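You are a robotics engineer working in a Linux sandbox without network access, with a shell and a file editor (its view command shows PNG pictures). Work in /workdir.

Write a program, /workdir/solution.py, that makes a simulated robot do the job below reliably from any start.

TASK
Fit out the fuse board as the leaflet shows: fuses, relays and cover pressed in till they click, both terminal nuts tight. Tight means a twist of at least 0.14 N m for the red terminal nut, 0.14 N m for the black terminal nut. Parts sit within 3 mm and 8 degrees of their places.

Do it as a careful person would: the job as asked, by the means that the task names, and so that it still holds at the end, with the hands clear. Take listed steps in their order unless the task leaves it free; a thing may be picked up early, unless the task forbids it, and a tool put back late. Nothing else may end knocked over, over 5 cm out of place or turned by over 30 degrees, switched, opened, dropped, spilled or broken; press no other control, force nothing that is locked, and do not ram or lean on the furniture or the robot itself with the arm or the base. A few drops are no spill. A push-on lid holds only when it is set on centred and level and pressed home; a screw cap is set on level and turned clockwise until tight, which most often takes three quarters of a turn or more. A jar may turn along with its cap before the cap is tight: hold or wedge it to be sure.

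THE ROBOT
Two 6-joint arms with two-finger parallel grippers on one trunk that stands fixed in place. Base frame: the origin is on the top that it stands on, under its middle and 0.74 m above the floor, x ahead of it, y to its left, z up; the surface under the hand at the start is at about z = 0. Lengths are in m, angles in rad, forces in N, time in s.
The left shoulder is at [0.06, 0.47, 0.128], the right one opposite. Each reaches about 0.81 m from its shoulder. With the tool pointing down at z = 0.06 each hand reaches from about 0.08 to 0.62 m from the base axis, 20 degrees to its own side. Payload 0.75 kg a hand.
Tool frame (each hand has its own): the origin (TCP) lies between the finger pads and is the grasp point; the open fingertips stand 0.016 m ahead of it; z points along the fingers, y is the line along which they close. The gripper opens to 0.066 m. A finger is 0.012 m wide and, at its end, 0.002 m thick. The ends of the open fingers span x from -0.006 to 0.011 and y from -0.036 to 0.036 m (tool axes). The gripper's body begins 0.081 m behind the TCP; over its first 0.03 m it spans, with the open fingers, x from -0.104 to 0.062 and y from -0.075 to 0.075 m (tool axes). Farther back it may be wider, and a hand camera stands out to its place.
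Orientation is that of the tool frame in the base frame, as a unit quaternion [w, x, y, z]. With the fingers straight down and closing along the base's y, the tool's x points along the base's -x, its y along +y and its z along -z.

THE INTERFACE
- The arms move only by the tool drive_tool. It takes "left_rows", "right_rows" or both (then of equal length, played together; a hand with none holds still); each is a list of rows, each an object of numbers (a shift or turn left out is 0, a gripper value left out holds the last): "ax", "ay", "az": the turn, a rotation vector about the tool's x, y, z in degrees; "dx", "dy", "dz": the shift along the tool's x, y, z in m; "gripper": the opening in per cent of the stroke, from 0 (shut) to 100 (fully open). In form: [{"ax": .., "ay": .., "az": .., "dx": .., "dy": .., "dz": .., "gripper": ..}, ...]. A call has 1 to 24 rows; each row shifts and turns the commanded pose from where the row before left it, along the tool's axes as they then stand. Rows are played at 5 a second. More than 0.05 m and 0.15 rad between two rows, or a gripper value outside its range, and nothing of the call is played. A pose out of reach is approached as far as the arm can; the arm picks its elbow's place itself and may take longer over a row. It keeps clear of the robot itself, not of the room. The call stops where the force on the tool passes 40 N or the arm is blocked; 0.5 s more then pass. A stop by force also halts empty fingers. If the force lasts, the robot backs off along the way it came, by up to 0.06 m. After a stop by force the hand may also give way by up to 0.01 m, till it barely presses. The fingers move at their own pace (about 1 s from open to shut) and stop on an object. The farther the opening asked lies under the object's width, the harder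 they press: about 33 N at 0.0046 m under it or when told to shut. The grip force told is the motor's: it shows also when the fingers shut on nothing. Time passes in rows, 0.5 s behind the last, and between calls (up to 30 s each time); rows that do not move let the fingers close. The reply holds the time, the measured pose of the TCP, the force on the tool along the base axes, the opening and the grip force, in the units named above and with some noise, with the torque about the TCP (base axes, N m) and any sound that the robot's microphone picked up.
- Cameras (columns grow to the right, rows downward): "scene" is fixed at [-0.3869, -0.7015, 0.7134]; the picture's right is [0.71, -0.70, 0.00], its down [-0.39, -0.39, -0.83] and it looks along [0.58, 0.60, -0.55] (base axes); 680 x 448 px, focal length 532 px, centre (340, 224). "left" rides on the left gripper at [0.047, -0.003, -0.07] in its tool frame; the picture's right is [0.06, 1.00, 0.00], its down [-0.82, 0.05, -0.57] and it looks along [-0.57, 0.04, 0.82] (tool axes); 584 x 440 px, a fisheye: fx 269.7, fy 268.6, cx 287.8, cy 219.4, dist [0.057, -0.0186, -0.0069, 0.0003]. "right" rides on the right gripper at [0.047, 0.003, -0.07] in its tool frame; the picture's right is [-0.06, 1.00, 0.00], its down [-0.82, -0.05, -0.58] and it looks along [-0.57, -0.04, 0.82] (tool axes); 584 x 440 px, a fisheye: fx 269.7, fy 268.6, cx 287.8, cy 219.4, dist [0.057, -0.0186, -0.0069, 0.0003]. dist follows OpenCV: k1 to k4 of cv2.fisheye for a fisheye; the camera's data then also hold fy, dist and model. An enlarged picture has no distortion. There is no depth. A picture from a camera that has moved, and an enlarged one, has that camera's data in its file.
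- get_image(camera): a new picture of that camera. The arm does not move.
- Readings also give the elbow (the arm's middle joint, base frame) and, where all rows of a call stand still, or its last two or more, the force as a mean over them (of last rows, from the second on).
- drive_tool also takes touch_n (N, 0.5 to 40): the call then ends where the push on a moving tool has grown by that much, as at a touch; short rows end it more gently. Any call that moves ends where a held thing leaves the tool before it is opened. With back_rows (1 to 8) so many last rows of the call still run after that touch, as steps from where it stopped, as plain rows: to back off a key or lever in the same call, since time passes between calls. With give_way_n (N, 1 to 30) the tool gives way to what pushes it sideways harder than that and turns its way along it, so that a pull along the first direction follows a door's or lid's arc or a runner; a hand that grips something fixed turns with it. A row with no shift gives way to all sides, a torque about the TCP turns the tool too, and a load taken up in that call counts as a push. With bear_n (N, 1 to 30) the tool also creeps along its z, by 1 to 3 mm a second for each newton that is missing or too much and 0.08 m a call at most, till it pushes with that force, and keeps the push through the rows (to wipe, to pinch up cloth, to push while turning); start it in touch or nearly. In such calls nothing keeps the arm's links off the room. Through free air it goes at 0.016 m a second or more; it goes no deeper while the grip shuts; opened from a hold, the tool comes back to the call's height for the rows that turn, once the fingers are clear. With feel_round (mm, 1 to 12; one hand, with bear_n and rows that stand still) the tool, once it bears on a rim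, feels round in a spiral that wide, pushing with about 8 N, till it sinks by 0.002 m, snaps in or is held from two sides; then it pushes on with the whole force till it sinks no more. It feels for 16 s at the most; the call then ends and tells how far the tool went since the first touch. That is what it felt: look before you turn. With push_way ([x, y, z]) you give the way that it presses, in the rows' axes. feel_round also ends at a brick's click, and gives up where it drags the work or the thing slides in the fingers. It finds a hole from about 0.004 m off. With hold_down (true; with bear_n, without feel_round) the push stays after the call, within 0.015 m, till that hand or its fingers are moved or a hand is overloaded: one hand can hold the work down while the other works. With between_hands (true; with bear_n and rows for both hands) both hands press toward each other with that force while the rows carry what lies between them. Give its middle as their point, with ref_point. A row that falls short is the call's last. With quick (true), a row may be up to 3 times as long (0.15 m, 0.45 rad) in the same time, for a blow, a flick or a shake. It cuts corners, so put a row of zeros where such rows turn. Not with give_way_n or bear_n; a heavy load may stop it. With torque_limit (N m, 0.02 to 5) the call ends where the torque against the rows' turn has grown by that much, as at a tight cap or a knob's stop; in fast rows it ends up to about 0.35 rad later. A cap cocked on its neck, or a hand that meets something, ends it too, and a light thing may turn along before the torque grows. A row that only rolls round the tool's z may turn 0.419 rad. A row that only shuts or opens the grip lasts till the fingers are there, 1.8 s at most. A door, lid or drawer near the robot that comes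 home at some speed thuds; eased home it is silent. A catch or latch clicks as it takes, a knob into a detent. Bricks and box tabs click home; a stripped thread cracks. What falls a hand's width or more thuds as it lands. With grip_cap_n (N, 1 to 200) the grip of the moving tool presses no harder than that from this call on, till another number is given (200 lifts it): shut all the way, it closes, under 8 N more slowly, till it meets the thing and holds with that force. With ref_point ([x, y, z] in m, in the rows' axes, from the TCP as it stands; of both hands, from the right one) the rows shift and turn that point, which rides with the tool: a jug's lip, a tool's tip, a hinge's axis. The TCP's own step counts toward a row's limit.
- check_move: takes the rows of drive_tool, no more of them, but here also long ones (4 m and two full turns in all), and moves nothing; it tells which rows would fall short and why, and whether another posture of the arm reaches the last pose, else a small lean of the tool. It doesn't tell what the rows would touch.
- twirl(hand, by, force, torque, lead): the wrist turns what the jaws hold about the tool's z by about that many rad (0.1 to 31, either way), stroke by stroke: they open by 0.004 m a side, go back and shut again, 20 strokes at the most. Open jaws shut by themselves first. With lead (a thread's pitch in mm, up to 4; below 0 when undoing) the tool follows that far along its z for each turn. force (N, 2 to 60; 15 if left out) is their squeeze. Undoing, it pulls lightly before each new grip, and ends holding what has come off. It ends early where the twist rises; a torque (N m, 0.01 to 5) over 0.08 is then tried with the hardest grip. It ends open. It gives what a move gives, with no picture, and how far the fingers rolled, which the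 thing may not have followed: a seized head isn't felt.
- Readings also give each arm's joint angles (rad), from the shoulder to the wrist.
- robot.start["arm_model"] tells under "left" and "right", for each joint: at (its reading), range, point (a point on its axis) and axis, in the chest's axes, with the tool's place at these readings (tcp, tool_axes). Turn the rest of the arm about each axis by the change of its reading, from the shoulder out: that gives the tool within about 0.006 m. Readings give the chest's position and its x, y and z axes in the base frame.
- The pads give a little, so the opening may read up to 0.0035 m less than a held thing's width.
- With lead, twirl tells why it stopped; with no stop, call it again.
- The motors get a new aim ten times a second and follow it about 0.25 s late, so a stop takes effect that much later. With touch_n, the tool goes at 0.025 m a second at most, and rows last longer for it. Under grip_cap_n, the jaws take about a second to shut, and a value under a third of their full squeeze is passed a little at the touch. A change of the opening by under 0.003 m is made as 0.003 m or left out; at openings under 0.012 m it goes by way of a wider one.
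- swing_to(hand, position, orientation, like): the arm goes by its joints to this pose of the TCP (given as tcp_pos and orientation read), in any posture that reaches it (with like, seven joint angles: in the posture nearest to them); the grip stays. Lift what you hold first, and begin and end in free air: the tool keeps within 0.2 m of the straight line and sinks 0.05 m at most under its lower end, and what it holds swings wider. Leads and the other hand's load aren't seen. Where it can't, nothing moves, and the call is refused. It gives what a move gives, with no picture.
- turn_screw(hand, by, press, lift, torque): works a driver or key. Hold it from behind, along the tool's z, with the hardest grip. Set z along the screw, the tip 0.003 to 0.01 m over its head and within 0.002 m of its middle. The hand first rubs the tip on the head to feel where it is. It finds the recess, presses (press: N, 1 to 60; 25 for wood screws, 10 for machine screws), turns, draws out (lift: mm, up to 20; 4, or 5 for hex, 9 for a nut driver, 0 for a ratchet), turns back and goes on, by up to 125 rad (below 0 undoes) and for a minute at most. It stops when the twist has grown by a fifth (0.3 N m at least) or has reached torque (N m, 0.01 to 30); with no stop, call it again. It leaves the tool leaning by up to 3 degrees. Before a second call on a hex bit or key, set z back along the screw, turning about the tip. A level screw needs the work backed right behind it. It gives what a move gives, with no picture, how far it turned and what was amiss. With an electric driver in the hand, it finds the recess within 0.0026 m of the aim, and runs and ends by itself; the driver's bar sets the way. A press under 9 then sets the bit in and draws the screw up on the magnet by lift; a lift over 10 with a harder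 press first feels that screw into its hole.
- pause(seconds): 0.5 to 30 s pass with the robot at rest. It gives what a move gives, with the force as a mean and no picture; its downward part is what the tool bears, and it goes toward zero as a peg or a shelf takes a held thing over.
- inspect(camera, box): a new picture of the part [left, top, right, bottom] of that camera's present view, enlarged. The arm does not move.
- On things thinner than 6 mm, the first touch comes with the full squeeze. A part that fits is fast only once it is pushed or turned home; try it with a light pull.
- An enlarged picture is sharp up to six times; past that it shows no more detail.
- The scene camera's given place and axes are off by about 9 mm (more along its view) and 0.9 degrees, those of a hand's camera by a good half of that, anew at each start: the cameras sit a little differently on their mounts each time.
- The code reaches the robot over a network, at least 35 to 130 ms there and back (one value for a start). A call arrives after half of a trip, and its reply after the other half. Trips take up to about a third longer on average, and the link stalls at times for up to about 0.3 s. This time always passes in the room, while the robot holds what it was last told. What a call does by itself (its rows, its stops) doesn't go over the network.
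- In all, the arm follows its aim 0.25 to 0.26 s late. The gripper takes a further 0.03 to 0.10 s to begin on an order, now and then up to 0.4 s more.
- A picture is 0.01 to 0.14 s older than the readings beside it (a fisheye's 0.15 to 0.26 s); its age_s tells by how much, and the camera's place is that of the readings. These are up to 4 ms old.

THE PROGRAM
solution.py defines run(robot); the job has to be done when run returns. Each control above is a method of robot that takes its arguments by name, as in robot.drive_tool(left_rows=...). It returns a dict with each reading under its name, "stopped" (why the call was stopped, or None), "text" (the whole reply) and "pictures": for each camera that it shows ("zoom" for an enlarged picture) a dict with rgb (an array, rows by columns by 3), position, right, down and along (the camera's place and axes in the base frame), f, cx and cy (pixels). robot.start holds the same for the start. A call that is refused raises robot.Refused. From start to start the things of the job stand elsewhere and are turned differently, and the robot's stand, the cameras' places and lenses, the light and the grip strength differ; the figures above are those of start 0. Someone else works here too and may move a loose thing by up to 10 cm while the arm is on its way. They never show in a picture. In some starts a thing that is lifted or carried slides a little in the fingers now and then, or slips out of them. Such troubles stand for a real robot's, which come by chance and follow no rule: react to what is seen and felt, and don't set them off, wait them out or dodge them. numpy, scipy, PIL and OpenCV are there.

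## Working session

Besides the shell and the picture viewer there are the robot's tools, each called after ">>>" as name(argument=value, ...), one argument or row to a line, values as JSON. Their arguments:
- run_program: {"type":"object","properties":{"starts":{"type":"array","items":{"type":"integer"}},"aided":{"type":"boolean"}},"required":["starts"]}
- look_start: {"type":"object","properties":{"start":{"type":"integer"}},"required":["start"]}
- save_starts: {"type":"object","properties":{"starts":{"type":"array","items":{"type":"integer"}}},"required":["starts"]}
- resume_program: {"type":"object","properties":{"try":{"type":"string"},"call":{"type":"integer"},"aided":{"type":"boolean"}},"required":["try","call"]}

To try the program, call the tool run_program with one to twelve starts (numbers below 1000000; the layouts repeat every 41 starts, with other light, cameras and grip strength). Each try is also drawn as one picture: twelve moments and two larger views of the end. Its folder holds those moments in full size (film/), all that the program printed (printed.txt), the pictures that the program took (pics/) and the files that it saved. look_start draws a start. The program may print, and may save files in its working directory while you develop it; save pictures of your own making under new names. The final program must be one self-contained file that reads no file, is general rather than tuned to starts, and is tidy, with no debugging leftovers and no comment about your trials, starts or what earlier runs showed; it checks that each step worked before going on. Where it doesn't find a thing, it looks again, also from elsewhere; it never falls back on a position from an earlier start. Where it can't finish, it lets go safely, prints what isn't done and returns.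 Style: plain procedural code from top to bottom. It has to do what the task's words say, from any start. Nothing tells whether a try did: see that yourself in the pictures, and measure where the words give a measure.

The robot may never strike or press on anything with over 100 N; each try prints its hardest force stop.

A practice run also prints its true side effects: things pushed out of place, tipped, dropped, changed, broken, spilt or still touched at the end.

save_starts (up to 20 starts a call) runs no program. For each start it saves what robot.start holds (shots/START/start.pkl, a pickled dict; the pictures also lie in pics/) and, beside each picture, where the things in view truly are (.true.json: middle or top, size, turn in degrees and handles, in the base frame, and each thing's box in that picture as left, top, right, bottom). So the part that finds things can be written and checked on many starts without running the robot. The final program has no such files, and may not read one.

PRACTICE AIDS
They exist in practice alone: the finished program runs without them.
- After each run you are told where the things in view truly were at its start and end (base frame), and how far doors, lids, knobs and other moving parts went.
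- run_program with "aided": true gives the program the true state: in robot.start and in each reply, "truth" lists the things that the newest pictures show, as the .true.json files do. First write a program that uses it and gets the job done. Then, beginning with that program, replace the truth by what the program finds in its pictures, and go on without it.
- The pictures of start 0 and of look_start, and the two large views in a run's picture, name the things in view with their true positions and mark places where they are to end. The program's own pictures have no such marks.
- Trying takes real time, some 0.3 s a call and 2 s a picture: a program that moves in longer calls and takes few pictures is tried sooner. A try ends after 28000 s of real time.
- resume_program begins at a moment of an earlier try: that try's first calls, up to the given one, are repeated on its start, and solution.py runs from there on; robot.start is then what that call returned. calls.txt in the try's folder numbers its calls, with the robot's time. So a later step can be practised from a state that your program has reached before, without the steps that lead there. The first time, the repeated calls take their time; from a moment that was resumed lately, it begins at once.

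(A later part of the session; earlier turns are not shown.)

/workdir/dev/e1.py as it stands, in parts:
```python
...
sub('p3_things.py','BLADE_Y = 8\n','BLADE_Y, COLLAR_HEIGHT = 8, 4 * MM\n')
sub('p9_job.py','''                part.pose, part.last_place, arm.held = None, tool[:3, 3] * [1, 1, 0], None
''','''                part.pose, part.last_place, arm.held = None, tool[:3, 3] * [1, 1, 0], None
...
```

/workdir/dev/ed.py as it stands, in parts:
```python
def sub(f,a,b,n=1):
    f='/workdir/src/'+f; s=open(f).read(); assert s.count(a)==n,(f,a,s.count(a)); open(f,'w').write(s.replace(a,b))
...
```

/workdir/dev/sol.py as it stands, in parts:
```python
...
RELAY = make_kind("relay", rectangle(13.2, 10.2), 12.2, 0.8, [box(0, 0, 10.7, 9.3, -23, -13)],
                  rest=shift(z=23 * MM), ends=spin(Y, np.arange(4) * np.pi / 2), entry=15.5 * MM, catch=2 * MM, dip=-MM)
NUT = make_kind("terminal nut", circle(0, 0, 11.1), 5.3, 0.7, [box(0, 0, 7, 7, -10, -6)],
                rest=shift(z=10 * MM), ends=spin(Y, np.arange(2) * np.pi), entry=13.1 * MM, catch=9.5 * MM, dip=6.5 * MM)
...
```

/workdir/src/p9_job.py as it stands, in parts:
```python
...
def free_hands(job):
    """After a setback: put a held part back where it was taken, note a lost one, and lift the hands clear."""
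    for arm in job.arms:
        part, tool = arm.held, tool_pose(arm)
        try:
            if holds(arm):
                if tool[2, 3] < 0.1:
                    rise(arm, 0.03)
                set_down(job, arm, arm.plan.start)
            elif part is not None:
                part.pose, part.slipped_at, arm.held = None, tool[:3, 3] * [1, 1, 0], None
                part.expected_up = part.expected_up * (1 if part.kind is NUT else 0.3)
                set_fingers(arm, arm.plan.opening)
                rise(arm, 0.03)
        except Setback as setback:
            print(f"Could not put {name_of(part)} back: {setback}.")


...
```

```bash
cd /workdir/dev; python3 - <<'E'
from ed import *
sub('p9_job.py',"part.expected_up = part.expected_up * (1 if part.kind is NUT else 0.3)","part.expected_up = np.array([0, 0, {NUT.name: 1, RELAY.name: 0.3}.get(part.kind.name, 0)])",1)
E
python3 build.py rec.py xd.py; cp -r ../src /tmp/src_053; cat rec.py xd.py; cat xf.py
```

```text
2069 lines
import pickle as _pk, time as _tm, os as _os, sys as _sys
np.set_printoptions(precision=2,suppress=True,linewidth=200,legacy="1.25")
_KINDS=dict(F=FUSE,R=RELAY,N=NUT,C=COVER); _V=[]
import builtins as _b
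_out=None
def print(*a,**k):
    global _out
    if 'file' in k and k['file'] is not _sys.stdout: return _b.print(*a,**k)
    if _out is None: _out=open('dev.txt','w')
    k.pop('file',None); k['flush']=True; _b.print(*a,file=_out,**k)
    if str(a[0]).startswith(('END','Not done','The fuse board')) or _os.getcwd().startswith('/tmp'): _b.print(*a,**k)
class Rec:
    """dev: logs every call and reply"""
    def __init__(s,robot,n=0): s._r=robot; s.start=robot.start; s.Refused=robot.Refused; s.t=0; s.n=n; s.f=open('log.txt','w'); s.zooms=[]
    def __getattr__(s,n):
        f=getattr(s._r,n)
        def g(**kw):
            s.n+=1; r=f(**kw); s.t=r.get('t',s.t)
            h='right' if 'right_rows' in kw or 'right' in (kw.get('hand'),kw.get('camera')) else 'left'
            fr=_sys._getframe(1); who=[]
            while fr and len(who)<6: who.append(fr.f_code.co_name); fr=fr.f_back
            odd=[l for l in r['text'].split('\n') if not l.startswith(('t:','left_','right_','left joints','right joints','chest','stops so'))] if n!='get_image' else ''
            if n=='check_move': odd=r['text'][:150]
            print(s.n,s.t,n,h,'<'.join(w for w in who if w not in('drive','follow','<module>')),{k:(len(v) if 'rows' in k else v) for k,v in kw.items()},*[r.get(h+k,'') for k in('_tcp_pos','_wrist_force','_wrist_torque','_grip_width')],odd,file=s.f,flush=True)
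            return r
        return g
def pack(v): return dict(arm=v.arm.name,joints=v.joints,width=v.width,lens=v.lens)
_look=look
def look(arm):
    v=_look(arm); _V.append(dict(pack(v),n=arm.robot.n,tag=_sys._getframe(1).f_code.co_name,errors=arm.errors.copy(),held=arm.held and (arm.held.colour,arm.held.kind.name),in_hand=arm.in_hand)); return v
def tw(p): return to_twist(p)*np.repeat([57.3,1000],3)
def dump_views(robot): _pk.dump((dict(robot.start),_V),open('views.pkl','wb'))
class _P(_pk.Pickler):
    def persistent_id(s,o):
        if isinstance(o,Rec): return 'robot'
        if isinstance(o,Record):
            if hasattr(o,'rgb'): return 'view'
            for k,v in _KINDS.items():
                if o is v: return k
def checkpoint(job,note=''):
    n=job.arms[0].robot.n; _P(open(f'ck{n}.pkl','wb')).dump(job); print('CK',n,note)
def restore(robot,run,n):
    robot=Rec(robot,n)
    class U(_pk.Unpickler):
        def persistent_load(s,k): return robot if k=='robot' else None if k=='view' else _KINDS[k]
    return robot,U(open(f'/workdir/runs/{run}/ck{n}.pkl','rb')).load()
import traceback as _tb
def _wrap(name,before=None,after=None):
    f=globals()[name]
    def g(*a,**k):
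        if before: before(*a,**k)
        t0=_tm.process_time(); r=f(*a,**k); g.dt=_tm.process_time()-t0
        if after: after(r,*a,**k)
        return r
    globals()[name]=g
_J=Record()
def _n(): return f'{_J.job.robot.n}@{_J.job.robot.t:.0f}'
def _st(arm,k):
    if getattr(_J,'seen',None) is not None: print('   ',k,_n(),tw(inverse(_J.seen@spin(Z,0))@tool_pose(arm)@arm.in_hand),latched(arm),str(arm.stopped)[:60] if arm.stopped else '')
_wrap('make_job',None,lambda r,*a:setattr(_J,'job',r))
_wrap('fit_part',lambda job,p:(checkpoint(job),print('PART',job.parts.index(p) if 0 else [q is p for q in job.parts].index(True),p.colour,p.kind.name,_n())))
_wrap('examine',None,lambda r,job,p:print('  exam',_n(),None if p.pose is None else (p.pose[:3,3]*1000,'zaxis',p.pose[:3,2],'sure',round(p.sureness,2),'flat',p.flat)))
_wrap('search',None,lambda r,job,w,v,c=None:print('  search',_n(),len(_V),'missing',[p.colour+p.kind.name for p in job.parts if p.pose is None]))
_wrap('plan_setting_down',None,lambda r,job,p:print('  stage',r and tw(r.goal),'cpu %.0f'%plan_setting_down.dt))
_wrap('pick_up',lambda job,pl:print('  pick',_n(),pl.arm.name,'cost %.1f'%pl.cost,tw(pl.grip),round(pl.opening,3)),lambda r,job,pl:print('    refit',tw(inverse(pl.start)@pl.part.pose),'w',pl.arm.width))
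_wrap('measure_in_hand',lambda job,arm,v:setattr(_J,'h',arm.in_hand),lambda r,job,arm,v:print('    inhand',_n(),r and round(r.share,2),tw(inverse(_J.h)@arm.in_hand)))
_wrap('line_up',None,lambda r,job,arm,seat,h,t=None:(setattr(_J,'seen',r),t and (print('    board',(r-seat)[:3,3]*1000),_st(arm,'lined'))))
_wrap('creep',None,lambda r,arm,g:_sys._getframe(2).f_code.co_name=='put_in' and _st(arm,'crept'))
_wrap('feel_round',None,lambda r,arm:_st(arm,'felt'))
_wrap('press_home',None,lambda r,arm,d,f:arm.held and _st(arm,'pressed'))
_wrap('press_with_fingertips',None,lambda r,job,p:print('TIPS',_n(),p.fitted))
_wrap('twist_home',None,lambda r,arm:print('    twist',_n(),r))
_wrap('free_hands',lambda job:(print('  RECOVER',_n())))
_M=[]
def _d0(arm,aims,*a,**k): _J.d=dict(arm=arm.name,j0=arm.joints.copy(),aim0=arm.aim.copy(),aims=np.array(aims),who=[_sys._getframe(i).f_code.co_name for i in range(2,6)],held=arm.held is not None,errors=arm.errors.copy())
_wrap('drive',_d0,lambda r,arm,*a,**k:_M.append(dict(_J.d,n=arm.robot.n,j1=arm.joints.copy(),ok=r,bearing=arm.bearing)))
_run=run
def run(robot):
    robot=Rec(robot)
    try: _run(robot)
    finally:
        dump_views(robot); _pk.dump(_M,open('moves.pkl','wb')); L=open('log.txt').read()
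        print('END t',robot.t,'calls',robot.n,'pics',len(_V),{k:L.count(k) for k in('thud','pop','crack','left the tool','snap')},'setbacks',open('dev.txt').read().count('Setback'),'MB',__import__('resource').getrusage(0).ru_maxrss//1024,'cpu %.0f'%_tm.process_time())
# dev: drop each chosen part once, part way along its first carry
_follow=follow; _dropped=set(); _rng=np.random.default_rng()
def follow(arm,path,opening=None,pace=1.0,in_air=True):
    if arm.held is not None and id(arm.held) not in _dropped and _sys._getframe(1).f_code.co_name=='travel':
        _dropped.add(id(arm.held)); P=np.array([arm.joints,*path]); s=np.r_[0,np.cumsum(effort(P[:-1],P[1:]))]; t=_rng.uniform(.15,1)*s[-1]
        _follow(arm,[*P[1:][s[1:]<t],np.array([np.interp(t,s,c) for c in P.T])])
        print('DROP',_n(),(tool_pose(arm)@arm.in_hand)[:3,3]*1000); set_fingers(arm,arm.width+.01); set_fingers(arm,0)
        raise Setback('the held thing left the tool')
    return _follow(arm,path,opening,pace,in_air)
def _run(robot):
    job=make_job(robot); persist(job,'look',lambda:search(job,job.parts,survey(job)),3)
    for i in (int(_rng.integers(4)),4+int(_rng.integers(4)),8,9,10,11):
        part=job.parts[i]; ok=persist(job,name_of(part),lambda:part.fitted or fit_part(job,part),5); print('RESULT',name_of(part),ok)
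        if any(a.held for a in job.arms): break
    print('Not done:',[name_of(job.parts[i]) for i in range(13) if id(job.parts[i]) in _dropped and not job.parts[i].fitted])
```

>>> run_program(
  starts=[182,183,184,185,186,188,189,190,193,201,202,203],
)

```text
start 182: the program ran to its end; ended at 671 s after 349 calls; force stops 0; side effects: fb fuse7 on the floor; picture: runs/053_start182/film.png
truly, at the start (base frame, m): blue fuse middle [0.227, 0.183, 0.005], turned -100.0 degrees; red fuse middle [0.191, 0.384, 0.005], turned 18.0 degrees; orange fuse middle [0.429, 0.562, 0.005], turned 136.0 degrees; green fuse middle [0.262, 0.361, 0.005], turned 167.0 degrees; yellow fuse middle [0.455, 0.001, 0.005], turned 71.0 degrees; green fuse middle [0.162, 0.138, 0.005], turned 69.0 degrees; yellow fuse middle [0.5, 0.266, 0.005], turned -105.0 degrees; orange fuse middle [0.254, 0.254, 0.005], turned 138.0 degrees; black relay middle [0.339, 0.271, 0.018], turned 44.0 degrees; cream relay middle [0.177, 0.252, 0.018], turned 164.0 degrees; red terminal nut middle [0.196, -0.001, 0.008], turned 155.0 degrees; black terminal nut middle [0.458, -0.096, 0.008], turned -179.0 degrees; fuse cover middle [0.289, -0.26, 0.033], turned 89.0 degrees
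truly, at the end (base frame, m): blue fuse middle [0.384, 0.206, 0.043], turned -90.0 degrees; red fuse middle [0.384, 0.173, 0.043], turned 91.0 degrees; orange fuse middle [0.429, 0.562, 0.005], turned 136.0 degrees; green fuse middle [0.262, 0.361, 0.005], turned 167.0 degrees; yellow fuse middle [0.455, 0.001, 0.005], turned 71.0 degrees; green fuse middle [0.162, 0.138, 0.005], turned 69.0 degrees; yellow fuse middle [0.5, 0.266, 0.005], turned -105.0 degrees; black relay middle [0.339, 0.271, 0.018], turned 44.0 degrees; cream relay middle [0.177, 0.252, 0.018], turned 164.0 degrees; red terminal nut middle [0.196, -0.001, 0.008], turned 155.0 degrees; black terminal nut middle [0.458, -0.096, 0.008], turned -179.0 degrees; fuse cover middle [0.289, -0.26, 0.033], turned 89.0 degrees
Not done: the orange fuse, the green fuse, the yellow fuse, the green fuse, the yellow fuse, the orange fuse, the cream relay, the black relay, the black terminal nut, the red terminal nut, the clear cover.
END t 671.1 calls 349 pics 86 {'thud': 2, 'pop': 0, 'crack': 0, 'left the tool': 1, 'snap': 2} setbacks 3 MB 462 cpu 153

start 183: the program ran to its end; ended at 1305 s after 775 calls; force stops 0; side effects: none; picture: runs/053_start183/film.png
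truly, at the start (base frame, m): blue fuse middle [0.085, 0.293, 0.005], turned 28.0 degrees; red fuse middle [0.399, 0.118, 0.005], turned -113.0 degrees; orange fuse middle [0.115, 0.024, 0.005], turned -99.0 degrees; green fuse middle [0.18, 0.07, 0.005], turned -41.0 degrees; yellow fuse middle [0.171, 0.25, 0.005], turned -72.0 degrees; green fuse middle [-0.005, 0.184, 0.005], turned 25.0 degrees; yellow fuse middle [0.149, 0.167, 0.005], turned -77.0 degrees; orange fuse middle [0.401, -0.017, 0.005], turned -71.0 degrees; black relay middle [0.196, -0.051, 0.018], turned -72.0 degrees; cream relay middle [0.454, 0.081, 0.018], turned 98.0 degrees; red terminal nut middle [0.136, -0.043, 0.008], turned 3.0 degrees; black terminal nut middle [0.122, -0.15, 0.008], turned 8.0 degrees; fuse cover middle [0.418, -0.391, 0.033], turned -46.0 degrees; leaflet middle [0.603, 0.009, 0.133], turned -87.0 degrees
truly, at the end (base frame, m): blue fuse middle [0.334, 0.056, 0.044], turned -90.0 degrees; red fuse middle [0.334, 0.023, 0.043], turned -90.0 degrees; orange fuse middle [0.334, -0.01, 0.043], turned -90.0 degrees; green fuse middle [0.334, -0.043, 0.043], turned -89.0 degrees; yellow fuse middle [0.286, -0.01, 0.043], turned -91.0 degrees; green fuse middle [0.286, 0.023, 0.043], turned -90.0 degrees; yellow fuse middle [0.286, 0.056, 0.043], turned 90.0 degrees; orange fuse middle [0.286, -0.044, 0.044], turned 90.0 degrees; black relay middle [0.336, -0.09, 0.045], turned -90.0 degrees; cream relay middle [0.284, -0.09, 0.044], turned 89.0 degrees; red terminal nut middle [0.346, -0.16, 0.038], turned -28.0 degrees; black terminal nut middle [0.274, -0.16, 0.038], turned 113.0 degrees; fuse cover middle [0.31, -0.022, 0.053], turned 90.0 degrees
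The fuse board is fitted out.
END t 1304.9 calls 775 pics 115 {'thud': 0, 'pop': 0, 'crack': 0, 'left the tool': 0, 'snap': 11} setbacks 0 MB 266 cpu 74

start 184: the program ran to its end; ended at 1315 s after 823 calls; force stops 0; side effects: none; picture: runs/053_start184/film.png
truly, at the start (base frame, m): blue fuse middle [0.228, 0.196, 0.005], turned -78.0 degrees; red fuse middle [0.193, 0.017, 0.005], turned 104.0 degrees; orange fuse middle [0.212, 0.078, 0.005], turned -114.0 degrees; green fuse middle [0.526, 0.391, 0.005], turned -98.0 degrees; yellow fuse middle [0.312, 0.184, 0.005], turned 1.0 degrees; green fuse middle [0.13, 0.249, 0.005], turned 67.0 degrees; yellow fuse middle [0.26, -0.005, 0.005], turned 110.0 degrees; orange fuse middle [0.192, 0.307, 0.005], turned -177.0 degrees; black relay middle [0.151, 0.086, 0.018], turned 158.0 degrees; cream relay middle [0.233, -0.093, 0.018], turned 128.0 degrees; red terminal nut middle [0.255, -0.157, 0.008], turned -171.0 degrees; black terminal nut middle [0.284, -0.412, 0.008], turned -72.0 degrees; fuse cover middle [0.439, -0.351, 0.033], turned 48.0 degrees; leaflet middle [0.63, 0.032, 0.133], turned -90.0 degrees
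truly, at the end (base frame, m): blue fuse middle [0.384, 0.106, 0.044], turned -90.0 degrees; red fuse middle [0.384, 0.073, 0.044], turned 90.0 degrees; orange fuse middle [0.384, 0.04, 0.043], turned -90.0 degrees; green fuse middle [0.336, 0.073, 0.044], turned -91.0 degrees; yellow fuse middle [0.336, 0.04, 0.043], turned -90.0 degrees; green fuse middle [0.384, 0.007, 0.043], turned -91.0 degrees; yellow fuse middle [0.336, 0.106, 0.043], turned -90.0 degrees; orange fuse middle [0.336, 0.007, 0.043], turned -90.0 degrees; black relay middle [0.386, -0.04, 0.045], turned 90.0 degrees; cream relay middle [0.334, -0.04, 0.045], turned 91.0 degrees; red terminal nut middle [0.396, -0.11, 0.038], turned 20.0 degrees; black terminal nut middle [0.324, -0.11, 0.038], turned -40.0 degrees; fuse cover middle [0.36, 0.028, 0.053], turned -90.0 degrees
The fuse board is fitted out.
END t 1314.8 calls 823 pics 113 {'thud': 0, 'pop': 0, 'crack': 0, 'left the tool': 0, 'snap': 11} setbacks 0 MB 252 cpu 89

start 185: the program ran to its end; ended at 1282 s after 725 calls; force stops 0; side effects: none; picture: runs/053_start185/film.png
truly, at the start (base frame, m): blue fuse middle [0.244, -0.011, 0.005], turned -40.0 degrees; red fuse middle [0.501, 0.002, 0.005], turned -140.0 degrees; orange fuse middle [0.221, 0.422, 0.005], turned -132.0 degrees; green fuse middle [0.2, 0.24, 0.005], turned -125.0 degrees; yellow fuse middle [0.485, -0.105, 0.005], turned 110.0 degrees; green fuse middle [0.46, 0.3, 0.005], turned 13.0 degrees; yellow fuse middle [0.196, 0.045, 0.005], turned -38.0 degrees; orange fuse middle [0.488, 0.106, 0.005], turned -139.0 degrees; black relay middle [0.078, 0.172, 0.018], turned 177.0 degrees; cream relay middle [0.249, 0.181, 0.018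], turned 176.0 degrees; red terminal nut middle [0.189, -0.085, 0.008], turned -64.0 degrees; black terminal nut middle [0.094, -0.138, 0.008], turned -47.0 degrees; fuse cover middle [0.43, -0.286, 0.033], turned 34.0 degrees; leaflet middle [0.665, 0.003, 0.133], turned -90.0 degrees
truly, at the end (base frame, m): blue fuse middle [0.384, 0.106, 0.043], turned 90.0 degrees; red fuse middle [0.384, 0.073, 0.043], turned 89.0 degrees; orange fuse middle [0.336, 0.007, 0.044], turned -91.0 degrees; green fuse middle [0.384, 0.007, 0.043], turned -90.0 degrees; yellow fuse middle [0.336, 0.106, 0.043], turned 90.0 degrees; green fuse middle [0.336, 0.073, 0.043], turned -90.0 degrees; yellow fuse middle [0.336, 0.04, 0.043], turned -90.0 degrees; orange fuse middle [0.384, 0.04, 0.043], turned 90.0 degrees; black relay middle [0.386, -0.04, 0.044], turned -92.0 degrees; cream relay middle [0.334, -0.04, 0.045], turned -91.0 degrees; red terminal nut middle [0.396, -0.11, 0.038], turned -127.0 degrees; black terminal nut middle [0.324, -0.11, 0.038], turned -77.0 degrees; fuse cover middle [0.36, 0.028, 0.053], turned -90.0 degrees
The fuse board is fitted out.
END t 1282.4 calls 725 pics 115 {'thud': 0, 'pop': 0, 'crack': 0, 'left the tool': 0, 'snap': 11} setbacks 1 MB 273 cpu 71

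start 186: the program ran to its end; ended at 1496 s after 959 calls; force stops 0; side effects: none; picture: runs/053_start186/film.png
truly, at the start (base frame, m): blue fuse middle [0.104, 0.228, 0.005], turned -61.0 degrees; red fuse middle [0.1, 0.013, 0.005], turned -155.0 degrees; orange fuse middle [0.193, -0.188, 0.005], turned 20.0 degrees; green fuse middle [0.227, 0.242, 0.009], turned 0.0 degrees; yellow fuse middle [0.439, -0.057, 0.005], turned -171.0 degrees; green fuse middle [0.419, 0.006, 0.005], turned -90.0 degrees; yellow fuse middle [0.163, -0.029, 0.005], turned 156.0 degrees; orange fuse middle [0.218, -0.019, 0.005], turned -177.0 degrees; black relay middle [0.414, 0.109, 0.018], turned -63.0 degrees; cream relay middle [0.466, 0.249, 0.018], turned 25.0 degrees; red terminal nut middle [0.164, -0.1, 0.008], turned 66.0 degrees; black terminal nut middle [0.053, -0.181, 0.008], turned 62.0 degrees; fuse cover middle [0.449, -0.441, 0.033], turned -167.0 degrees; leaflet middle [0.59, -0.068, 0.133], turned -86.0 degrees
truly, at the end (base frame, m): blue fuse middle [0.334, 0.006, 0.043], turned -90.0 degrees; red fuse middle [0.334, -0.027, 0.043], turned -90.0 degrees; orange fuse middle [0.286, -0.093, 0.043], turned 90.0 degrees; green fuse middle [0.286, -0.027, 0.043], turned -90.0 degrees; yellow fuse middle [0.286, 0.006, 0.043], turned -90.0 degrees; green fuse middle [0.334, -0.093, 0.043], turned -90.0 degrees; yellow fuse middle [0.286, -0.06, 0.043], turned -90.0 degrees; orange fuse middle [0.334, -0.06, 0.043], turned -90.0 degrees; black relay middle [0.336, -0.141, 0.044], turned -90.0 degrees; cream relay middle [0.284, -0.14, 0.044], turned 90.0 degrees; red terminal nut middle [0.346, -0.21, 0.038], turned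 -107.0 degrees; black terminal nut middle [0.274, -0.21, 0.038], turned 30.0 degrees; fuse cover middle [0.31, -0.072, 0.053], turned -90.0 degrees
The fuse board is fitted out.
END t 1495.9 calls 959 pics 137 {'thud': 0, 'pop': 0, 'crack': 0, 'left the tool': 0, 'snap': 11} setbacks 0 MB 271 cpu 116

start 188: the program ran to its end; ended at 1166 s after 628 calls; force stops 0; side effects: none; picture: runs/053_start188/film.png
truly, at the start (base frame, m): blue fuse middle [0.206, -0.023, 0.005], turned 121.0 degrees; red fuse middle [0.228, 0.062, 0.005], turned 154.0 degrees; orange fuse middle [0.451, 0.327, 0.005], turned 93.0 degrees; green fuse middle [0.259, 0.378, 0.005], turned 82.0 degrees; yellow fuse middle [0.244, 0.283, 0.005], turned 178.0 degrees; green fuse middle [0.182, 0.214, 0.005], turned -151.0 degrees; yellow fuse middle [0.418, 0.382, 0.005], turned 174.0 degrees; orange fuse middle [0.181, 0.303, 0.005], turned -9.0 degrees; black relay middle [0.301, 0.158, 0.018], turned -69.0 degrees; cream relay middle [0.496, 0.059, 0.018], turned 120.0 degrees; red terminal nut middle [0.212, -0.204, 0.008], turned -52.0 degrees; black terminal nut middle [0.23, -0.142, 0.008], turned 52.0 degrees; fuse cover middle [0.313, -0.332, 0.033], turned 89.0 degrees; leaflet middle [0.643, 0.077, 0.133], turned -91.0 degrees
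truly, at the end (base frame, m): blue fuse middle [0.384, 0.106, 0.043], turned 90.0 degrees; red fuse middle [0.384, 0.073, 0.043], turned -90.0 degrees; orange fuse middle [0.384, 0.04, 0.043], turned -91.0 degrees; green fuse middle [0.336, 0.073, 0.044], turned -90.0 degrees; yellow fuse middle [0.336, 0.106, 0.043], turned -90.0 degrees; green fuse middle [0.384, 0.007, 0.043], turned -90.0 degrees; yellow fuse middle [0.336, 0.04, 0.043], turned -90.0 degrees; orange fuse middle [0.336, 0.007, 0.043], turned -90.0 degrees; black relay middle [0.386, -0.04, 0.044], turned 91.0 degrees; cream relay middle [0.334, -0.04, 0.045], turned 89.0 degrees; red terminal nut middle [0.396, -0.11, 0.038], turned 32.0 degrees; black terminal nut middle [0.324, -0.11, 0.038], turned 53.0 degrees; fuse cover middle [0.36, 0.028, 0.053], turned 90.0 degrees
The fuse board is fitted out.
END t 1165.5 calls 628 pics 100 {'thud': 0, 'pop': 0, 'crack': 0, 'left the tool': 0, 'snap': 11} setbacks 0 MB 235 cpu 52

start 189: the program ran to its end; ended at 1343 s after 853 calls; force stops 0; side effects: none; picture: runs/053_start189/film.png
truly, at the start (base frame, m): blue fuse middle [0.211, 0.189, 0.005], turned 176.0 degrees; red fuse middle [0.432, 0.347, 0.005], turned 62.0 degrees; orange fuse middle [0.263, 0.134, 0.005], turned 102.0 degrees; green fuse middle [0.112, 0.292, 0.005], turned -50.0 degrees; yellow fuse middle [0.559, 0.314, 0.005], turned -144.0 degrees; green fuse middle [0.208, 0.008, 0.005], turned 150.0 degrees; yellow fuse middle [0.342, 0.173, 0.005], turned -31.0 degrees; orange fuse middle [0.255, 0.381, 0.005], turned 74.0 degrees; black relay middle [0.361, 0.398, 0.018], turned 58.0 degrees; cream relay middle [0.178, 0.078, 0.018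], turned 50.0 degrees; red terminal nut middle [0.21, -0.045, 0.008], turned -173.0 degrees; black terminal nut middle [0.199, -0.132, 0.008], turned -83.0 degrees; fuse cover middle [0.346, -0.287, 0.033], turned -99.0 degrees; leaflet middle [0.602, 0.045, 0.133], turned -83.0 degrees
truly, at the end (base frame, m): blue fuse middle [0.384, 0.106, 0.043], turned -90.0 degrees; red fuse middle [0.384, 0.073, 0.044], turned -90.0 degrees; orange fuse middle [0.384, 0.04, 0.043], turned -90.0 degrees; green fuse middle [0.336, 0.073, 0.043], turned -90.0 degrees; yellow fuse middle [0.336, 0.04, 0.043], turned -90.0 degrees; green fuse middle [0.384, 0.007, 0.043], turned 90.0 degrees; yellow fuse middle [0.336, 0.106, 0.043], turned -91.0 degrees; orange fuse middle [0.336, 0.006, 0.043], turned -91.0 degrees; black relay middle [0.386, -0.04, 0.044], turned 89.0 degrees; cream relay middle [0.334, -0.04, 0.045], turned 88.0 degrees; red terminal nut middle [0.396, -0.11, 0.038], turned 92.0 degrees; black terminal nut middle [0.324, -0.11, 0.038], turned -98.0 degrees; fuse cover middle [0.36, 0.028, 0.053], turned 90.0 degrees
The fuse board is fitted out.
END t 1342.6 calls 853 pics 127 {'thud': 0, 'pop': 0, 'crack': 0, 'left the tool': 0, 'snap': 11} setbacks 1 MB 258 cpu 84

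start 190: the program ran to its end; ended at 1272 s after 926 calls; force stops 0; side effects: none; picture: runs/053_start190/film.png
truly, at the start (base frame, m): blue fuse middle [0.386, 0.419, 0.005], turned -113.0 degrees; red fuse middle [0.242, 0.076, 0.005], turned -169.0 degrees; orange fuse middle [0.162, 0.275, 0.005], turned 148.0 degrees; green fuse middle [0.476, 0.222, 0.005], turned 100.0 degrees; yellow fuse middle [0.479, 0.039, 0.005], turned 95.0 degrees; green fuse middle [0.457, 0.289, 0.005], turned -60.0 degrees; yellow fuse middle [0.412, 0.205, 0.012], turned 180.0 degrees; orange fuse middle [0.197, 0.357, 0.005], turned 92.0 degrees; black relay middle [0.447, 0.371, 0.018], turned -108.0 degrees; cream relay middle [0.211, -0.004, 0.018], turned 137.0 degrees; red terminal nut middle [0.205, -0.197, 0.008], turned 38.0 degrees; black terminal nut middle [0.174, -0.344, 0.008], turned -170.0 degrees; fuse cover middle [0.53, -0.332, 0.033], turned -5.0 degrees; leaflet middle [0.631, 0.092, 0.133], turned -86.0 degrees
truly, at the end (base frame, m): blue fuse middle [0.384, 0.106, 0.043], turned -90.0 degrees; red fuse middle [0.384, 0.073, 0.044], turned -90.0 degrees; orange fuse middle [0.384, 0.04, 0.043], turned -90.0 degrees; green fuse middle [0.384, 0.007, 0.043], turned -90.0 degrees; yellow fuse middle [0.336, 0.106, 0.044], turned 90.0 degrees; green fuse middle [0.336, 0.073, 0.043], turned -90.0 degrees; yellow fuse middle [0.336, 0.04, 0.043], turned -91.0 degrees; orange fuse middle [0.336, 0.007, 0.043], turned -90.0 degrees; black relay middle [0.385, -0.04, 0.045], turned -90.0 degrees; cream relay middle [0.334, -0.04, 0.045], turned 90.0 degrees; red terminal nut middle [0.396, -0.11, 0.038], turned -93.0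 degrees; black terminal nut middle [0.324, -0.11, 0.038], turned 22.0 degrees; fuse cover middle [0.36, 0.028, 0.053], turned -90.0 degrees
The fuse board is fitted out.
END t 1272.0 calls 926 pics 122 {'thud': 0, 'pop': 0, 'crack': 0, 'left the tool': 0, 'snap': 11} setbacks 0 MB 277 cpu 77

start 193: the program ran to its end; ended at 2428 s after 2456 calls; force stops 0; side effects: none; picture: runs/053_start193/film.png
truly, at the start (base frame, m): blue fuse middle [0.385, -0.003, 0.005], turned -164.0 degrees; red fuse middle [0.242, 0.263, 0.02], turned 60.0 degrees; orange fuse middle [0.062, 0.061, 0.005], turned -119.0 degrees; green fuse middle [0.326, 0.178, 0.008], turned 180.0 degrees; yellow fuse middle [0.158, 0.285, 0.015], turned -89.0 degrees; green fuse middle [0.357, 0.244, 0.005], turned 168.0 degrees; yellow fuse middle [0.165, 0.352, 0.005], turned -115.0 degrees; orange fuse middle [0.147, 0.034, 0.005], turned -30.0 degrees; black relay middle [0.35, 0.042, 0.018], turned -147.0 degrees; cream relay middle [0.099, 0.274, 0.018], turned 107.0 degrees; red terminal nut middle [0.084, -0.314, 0.008], turned -116.0 degrees; black terminal nut middle [0.114, -0.075, 0.008], turned -129.0 degrees; fuse cover middle [0.3, -0.353, 0.033], turned -28.0 degrees; leaflet middle [0.531, 0.032, 0.133], turned -83.0 degrees
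truly, at the end (base frame, m): blue fuse middle [0.284, 0.056, 0.043], turned -91.0 degrees; red fuse middle [0.284, 0.023, 0.043], turned 90.0 degrees; orange fuse middle [0.284, -0.01, 0.043], turned -91.0 degrees; green fuse middle [0.284, -0.043, 0.043], turned 90.0 degrees; yellow fuse middle [0.236, -0.01, 0.043], turned 90.0 degrees; green fuse middle [0.236, 0.023, 0.043], turned 91.0 degrees; yellow fuse middle [0.236, 0.056, 0.043], turned -91.0 degrees; orange fuse middle [0.236, -0.043, 0.044], turned 90.0 degrees; black relay middle [0.286, -0.091, 0.045], turned 90.0 degrees; cream relay middle [0.234, -0.09, 0.044], turned -92.0 degrees; red terminal nut middle [0.296, -0.16, 0.038], turned 53.0 degrees; black terminal nut middle [0.224, -0.16, 0.038], turned 82.0 degrees; fuse cover middle [0.26, -0.022, 0.053], turned 90.0 degrees
The fuse board is fitted out.
END t 2427.6 calls 2456 pics 219 {'thud': 0, 'pop': 0, 'crack': 0, 'left the tool': 0, 'snap': 11} setbacks 7 MB 234 cpu 286

start 201: the program ran to its end; ended at 1356 s after 827 calls; force stops 0; side effects: none; picture: runs/053_start201/film.png
truly, at the start (base frame, m): blue fuse middle [0.271, -0.002, 0.005], turned -172.0 degrees; red fuse middle [0.218, 0.013, 0.005], turned -44.0 degrees; orange fuse middle [0.489, 0.149, 0.005], turned 52.0 degrees; green fuse middle [0.483, 0.048, 0.005], turned -114.0 degrees; yellow fuse middle [0.087, 0.101, 0.005], turned 91.0 degrees; green fuse middle [0.382, 0.313, 0.02], turned -90.0 degrees; yellow fuse middle [0.16, 0.315, 0.005], turned 118.0 degrees; orange fuse middle [0.451, -0.016, 0.005], turned -7.0 degrees; black relay middle [0.249, 0.079, 0.018], turned -92.0 degrees; cream relay middle [0.193, -0.053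, 0.018], turned 171.0 degrees; red terminal nut middle [0.471, -0.064, 0.008], turned 56.0 degrees; black terminal nut middle [0.291, -0.256, 0.008], turned 135.0 degrees; fuse cover middle [0.346, -0.415, 0.033], turned 145.0 degrees; leaflet middle [0.636, -0.017, 0.133], turned -93.0 degrees
truly, at the end (base frame, m): blue fuse middle [0.384, 0.106, 0.043], turned 90.0 degrees; red fuse middle [0.384, 0.073, 0.043], turned -90.0 degrees; orange fuse middle [0.384, 0.04, 0.043], turned -90.0 degrees; green fuse middle [0.336, 0.073, 0.043], turned -90.0 degrees; yellow fuse middle [0.336, 0.04, 0.043], turned 89.0 degrees; green fuse middle [0.384, 0.007, 0.043], turned -89.0 degrees; yellow fuse middle [0.336, 0.106, 0.043], turned -90.0 degrees; orange fuse middle [0.336, 0.007, 0.043], turned -90.0 degrees; black relay middle [0.386, -0.039, 0.045], turned 90.0 degrees; cream relay middle [0.334, -0.04, 0.044], turned 89.0 degrees; red terminal nut middle [0.396, -0.11, 0.038], turned 42.0 degrees; black terminal nut middle [0.324, -0.11, 0.038], turned 121.0 degrees; fuse cover middle [0.36, 0.028, 0.053], turned 90.0 degrees
The fuse board is fitted out.
END t 1356.0 calls 827 pics 129 {'thud': 0, 'pop': 0, 'crack': 0, 'left the tool': 0, 'snap': 11} setbacks 0 MB 285 cpu 101

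start 202: the program ran to its end; ended at 1621 s after 935 calls; force stops 0; side effects: none; picture: runs/053_start202/film.png
truly, at the start (base frame, m): blue fuse middle [0.42, -0.011, 0.005], turned 143.0 degrees; red fuse middle [0.23, 0.384, 0.005], turned 54.0 degrees; orange fuse middle [0.175, -0.015, 0.005], turned -165.0 degrees; green fuse middle [0.277, 0.128, 0.005], turned 63.0 degrees; yellow fuse middle [0.063, 0.164, 0.005], turned -151.0 degrees; green fuse middle [0.419, 0.329, 0.005], turned 10.0 degrees; yellow fuse middle [0.153, 0.27, 0.005], turned 8.0 degrees; orange fuse middle [0.125, 0.063, 0.005], turned -91.0 degrees; black relay middle [0.399, 0.191, 0.018], turned 14.0 degrees; cream relay middle [0.223, -0.147, 0.018], turned 180.0 degrees; red terminal nut middle [0.137, -0.356, 0.008], turned -130.0 degrees; black terminal nut middle [0.176, -0.182, 0.008], turned -18.0 degrees; fuse cover middle [0.387, -0.337, 0.033], turned -149.0 degrees; leaflet middle [0.584, 0.032, 0.133], turned -96.0 degrees
truly, at the end (base frame, m): blue fuse middle [0.334, 0.056, 0.044], turned -90.0 degrees; red fuse middle [0.334, 0.023, 0.043], turned -90.0 degrees; orange fuse middle [0.334, -0.01, 0.043], turned 90.0 degrees; green fuse middle [0.334, -0.043, 0.043], turned 91.0 degrees; yellow fuse middle [0.286, -0.01, 0.043], turned -89.0 degrees; green fuse middle [0.286, 0.023, 0.044], turned -90.0 degrees; yellow fuse middle [0.286, 0.056, 0.043], turned -90.0 degrees; orange fuse middle [0.286, -0.043, 0.043], turned -90.0 degrees; black relay middle [0.336, -0.091, 0.044], turned 90.0 degrees; cream relay middle [0.284, -0.09, 0.045], turned 91.0 degrees; red terminal nut middle [0.346, -0.16, 0.038], turned -140.0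 degrees; black terminal nut middle [0.274, -0.16, 0.038], turned -33.0 degrees; fuse cover middle [0.31, -0.022, 0.053], turned -90.0 degrees
The fuse board is fitted out.
END t 1620.5 calls 935 pics 144 {'thud': 0, 'pop': 0, 'crack': 0, 'left the tool': 0, 'snap': 11} setbacks 0 MB 397 cpu 201

start 203: the program ran to its end; ended at 1250 s after 696 calls; force stops 0; side effects: none; picture: runs/053_start203/film.png
truly, at the start (base frame, m): blue fuse middle [0.108, 0.094, 0.005], turned 160.0 degrees; red fuse middle [0.246, 0.308, 0.005], turned -173.0 degrees; orange fuse middle [0.142, -0.056, 0.005], turned 62.0 degrees; green fuse middle [0.333, 0.374, 0.005], turned 13.0 degrees; yellow fuse middle [0.523, 0.299, 0.005], turned -32.0 degrees; green fuse middle [0.253, -0.012, 0.005], turned 85.0 degrees; yellow fuse middle [0.377, 0.1, 0.008], turned 90.0 degrees; orange fuse middle [0.197, 0.017, 0.005], turned 77.0 degrees; black relay middle [0.456, 0.03, 0.018], turned -139.0 degrees; cream relay middle [0.155, 0.204, 0.018], turned 154.0 degrees; red terminal nut middle [0.09, -0.208, 0.008], turned 19.0 degrees; black terminal nut middle [0.279, -0.487, 0.008], turned -154.0 degrees; fuse cover middle [0.481, -0.418, 0.033], turned -79.0 degrees; leaflet middle [0.605, -0.042, 0.133], turned -94.0 degrees
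truly, at the end (base frame, m): blue fuse middle [0.384, 0.006, 0.043], turned -90.0 degrees; red fuse middle [0.384, -0.027, 0.043], turned -89.0 degrees; orange fuse middle [0.336, -0.093, 0.043], turned 89.0 degrees; green fuse middle [0.336, -0.027, 0.043], turned -90.0 degrees; yellow fuse middle [0.336, 0.006, 0.044], turned -90.0 degrees; green fuse middle [0.384, -0.093, 0.043], turned 90.0 degrees; yellow fuse middle [0.336, -0.06, 0.043], turned -90.0 degrees; orange fuse middle [0.384, -0.06, 0.043], turned -90.0 degrees; black relay middle [0.385, -0.14, 0.045], turned 90.0 degrees; cream relay middle [0.334, -0.14, 0.044], turned -90.0 degrees; red terminal nut middle [0.396, -0.21, 0.038], turned -41.0 degrees; black terminal nut middle [0.324, -0.21, 0.038], turned 82.0 degrees; fuse cover middle [0.36, -0.072, 0.053], turned -90.0 degrees
The fuse board is fitted out.
END t 1250.4 calls 696 pics 110 {'thud': 0, 'pop': 0, 'crack': 0, 'left the tool': 0, 'snap': 11} setbacks 1 MB 234 cpu 65
```

```bash
cd /workdir/runs/053_start182; cat dev.txt | cut -c1-220; grep -n -i "thud\|left the tool" log.txt | cut -c1-400
```

```text
  search 50@112 18 missing []
CK 50 
PART 0 blue fuse 50@112
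  exam 54@121 (array([228.84, 192.75,   4.5 ]), 'zaxis', array([0.17, 0.98, 0.  ]), 'sure', 0.17, 'flat', True)
  pick 62@121 left cost 6.9 [164.45  -0.    73.22 -15.38   0.     5.78] 0.035
    inhand 73@140 0.82 [ 0.15 -0.41 -0.16  0.11  0.05  0.89]
    refit [ 0.2   0.    0.07 -0.23 -0.33 -0.7 ] w 0.028
    inhand 77@148 0.97 [-0.05 -0.42  0.21  0.19 -0.18  0.25]
    inhand 79@149 1.0 [-0.04 -0.42 -0.01  0.05 -0.01  0.04]
    board [-0.88 -1.04  1.33]
    lined 83@155 [-0.25  0.19 -0.42  0.52 -0.08 15.18] 0 
    crept 84@157 [-0.01 -0.38  0.3   0.96  1.16  6.74] 0 
    pressed 87@160 [ 0.22 -0.48  0.39  0.96  1.34  0.74] 1 
CK 89 
PART 1 red fuse 89@163
  exam 97@171 (array([195.27, 389.13,   4.5 ]), 'zaxis', array([0.95, 0.31, 0.  ]), 'sure', 0.14, 'flat', True)
  pick 99@171 left cost 7.6 [166.31  -0.    68.89 -15.06   0.     6.58] 0.041
    inhand 108@185 0.92 [-0.08  0.    0.09 -0.21  0.05  0.57]
    refit [-0.25  0.34 -0.11  0.41 -0.94  0.4 ] w 0.028
    inhand 111@191 1.0 [ 0.04 -0.   -0.03  0.    0.12  0.45]
    inhand 113@192 0.96 [ 0.09  0.   -0.11  0.02 -0.06  0.17]
    board [0.42 0.01 1.03]
    lined 117@197 [ 0.23 -0.17 -0.12 -0.66 -0.5  16.84] 1 
    crept 118@199 [-0.18 -0.25  0.21  0.92  0.57  6.96] 1 
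    pressed 121@203 [-0.31 -0.25  0.49  1.1   0.51  0.56] 2 
CK 123 
PART 2 orange fuse 123@206
  exam 127@212 (array([250.03, 261.99,   4.5 ]), 'zaxis', array([-0.74,  0.67,  0.  ]), 'sure', 0.16, 'flat', True)
  stage [  0.    90.01   0.   100.    75.     4.5 ] cpu 3
  pick 161@212 left cost 3.5 [115.71  -0.   137.9  -12.84   0.    -3.79] 0.041
    inhand 171@231 0.93 [-0.1  -0.03  0.06 -0.15  0.04  0.58]
    refit [-0.44 -0.   -0.01  0.63  0.28 -0.09] w 0.028
Setback with the orange fuse: the left arm was stopped: stopped in row 20 (left hand): the held thing left the tool; the commanded pose is now the measured one.
  RECOVER 173@237
CK 175 
PART 2 orange fuse 175@240
  search 259@428 60 missing ['orangefuse']
Setback with the orange fuse: it is not to be seen.
  RECOVER 259@428
CK 259 
PART 2 orange fuse 259@428
  search 347@664 86 missing ['orangefuse']
Setback with the orange fuse: it is not to be seen.
  RECOVER 347@664
Not done: the orange fuse, the green fuse, the yellow fuse, the green fuse, the yellow fuse, the orange fuse, the cream relay, the black relay, the black terminal nut, the red terminal nut, the clear cover.
END t 671.1 calls 349 pics 86 {'thud': 2, 'pop': 0, 'crack': 0, 'left the tool': 1, 'snap': 2} setbacks 3 MB 462 cpu 153
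173:173 236.9 drive_tool left g<travel<set_down<fetch {'left_rows': 24} [0.0916, 0.067, 0.1588] [-0.2, -3.2, 1.4] [-0.01, 0.09, 0.06] 0.0 ['heard: thud, thud', 'stopped in row 20 (left hand): the held thing left the tool; the commanded pose is now the measured one']
```

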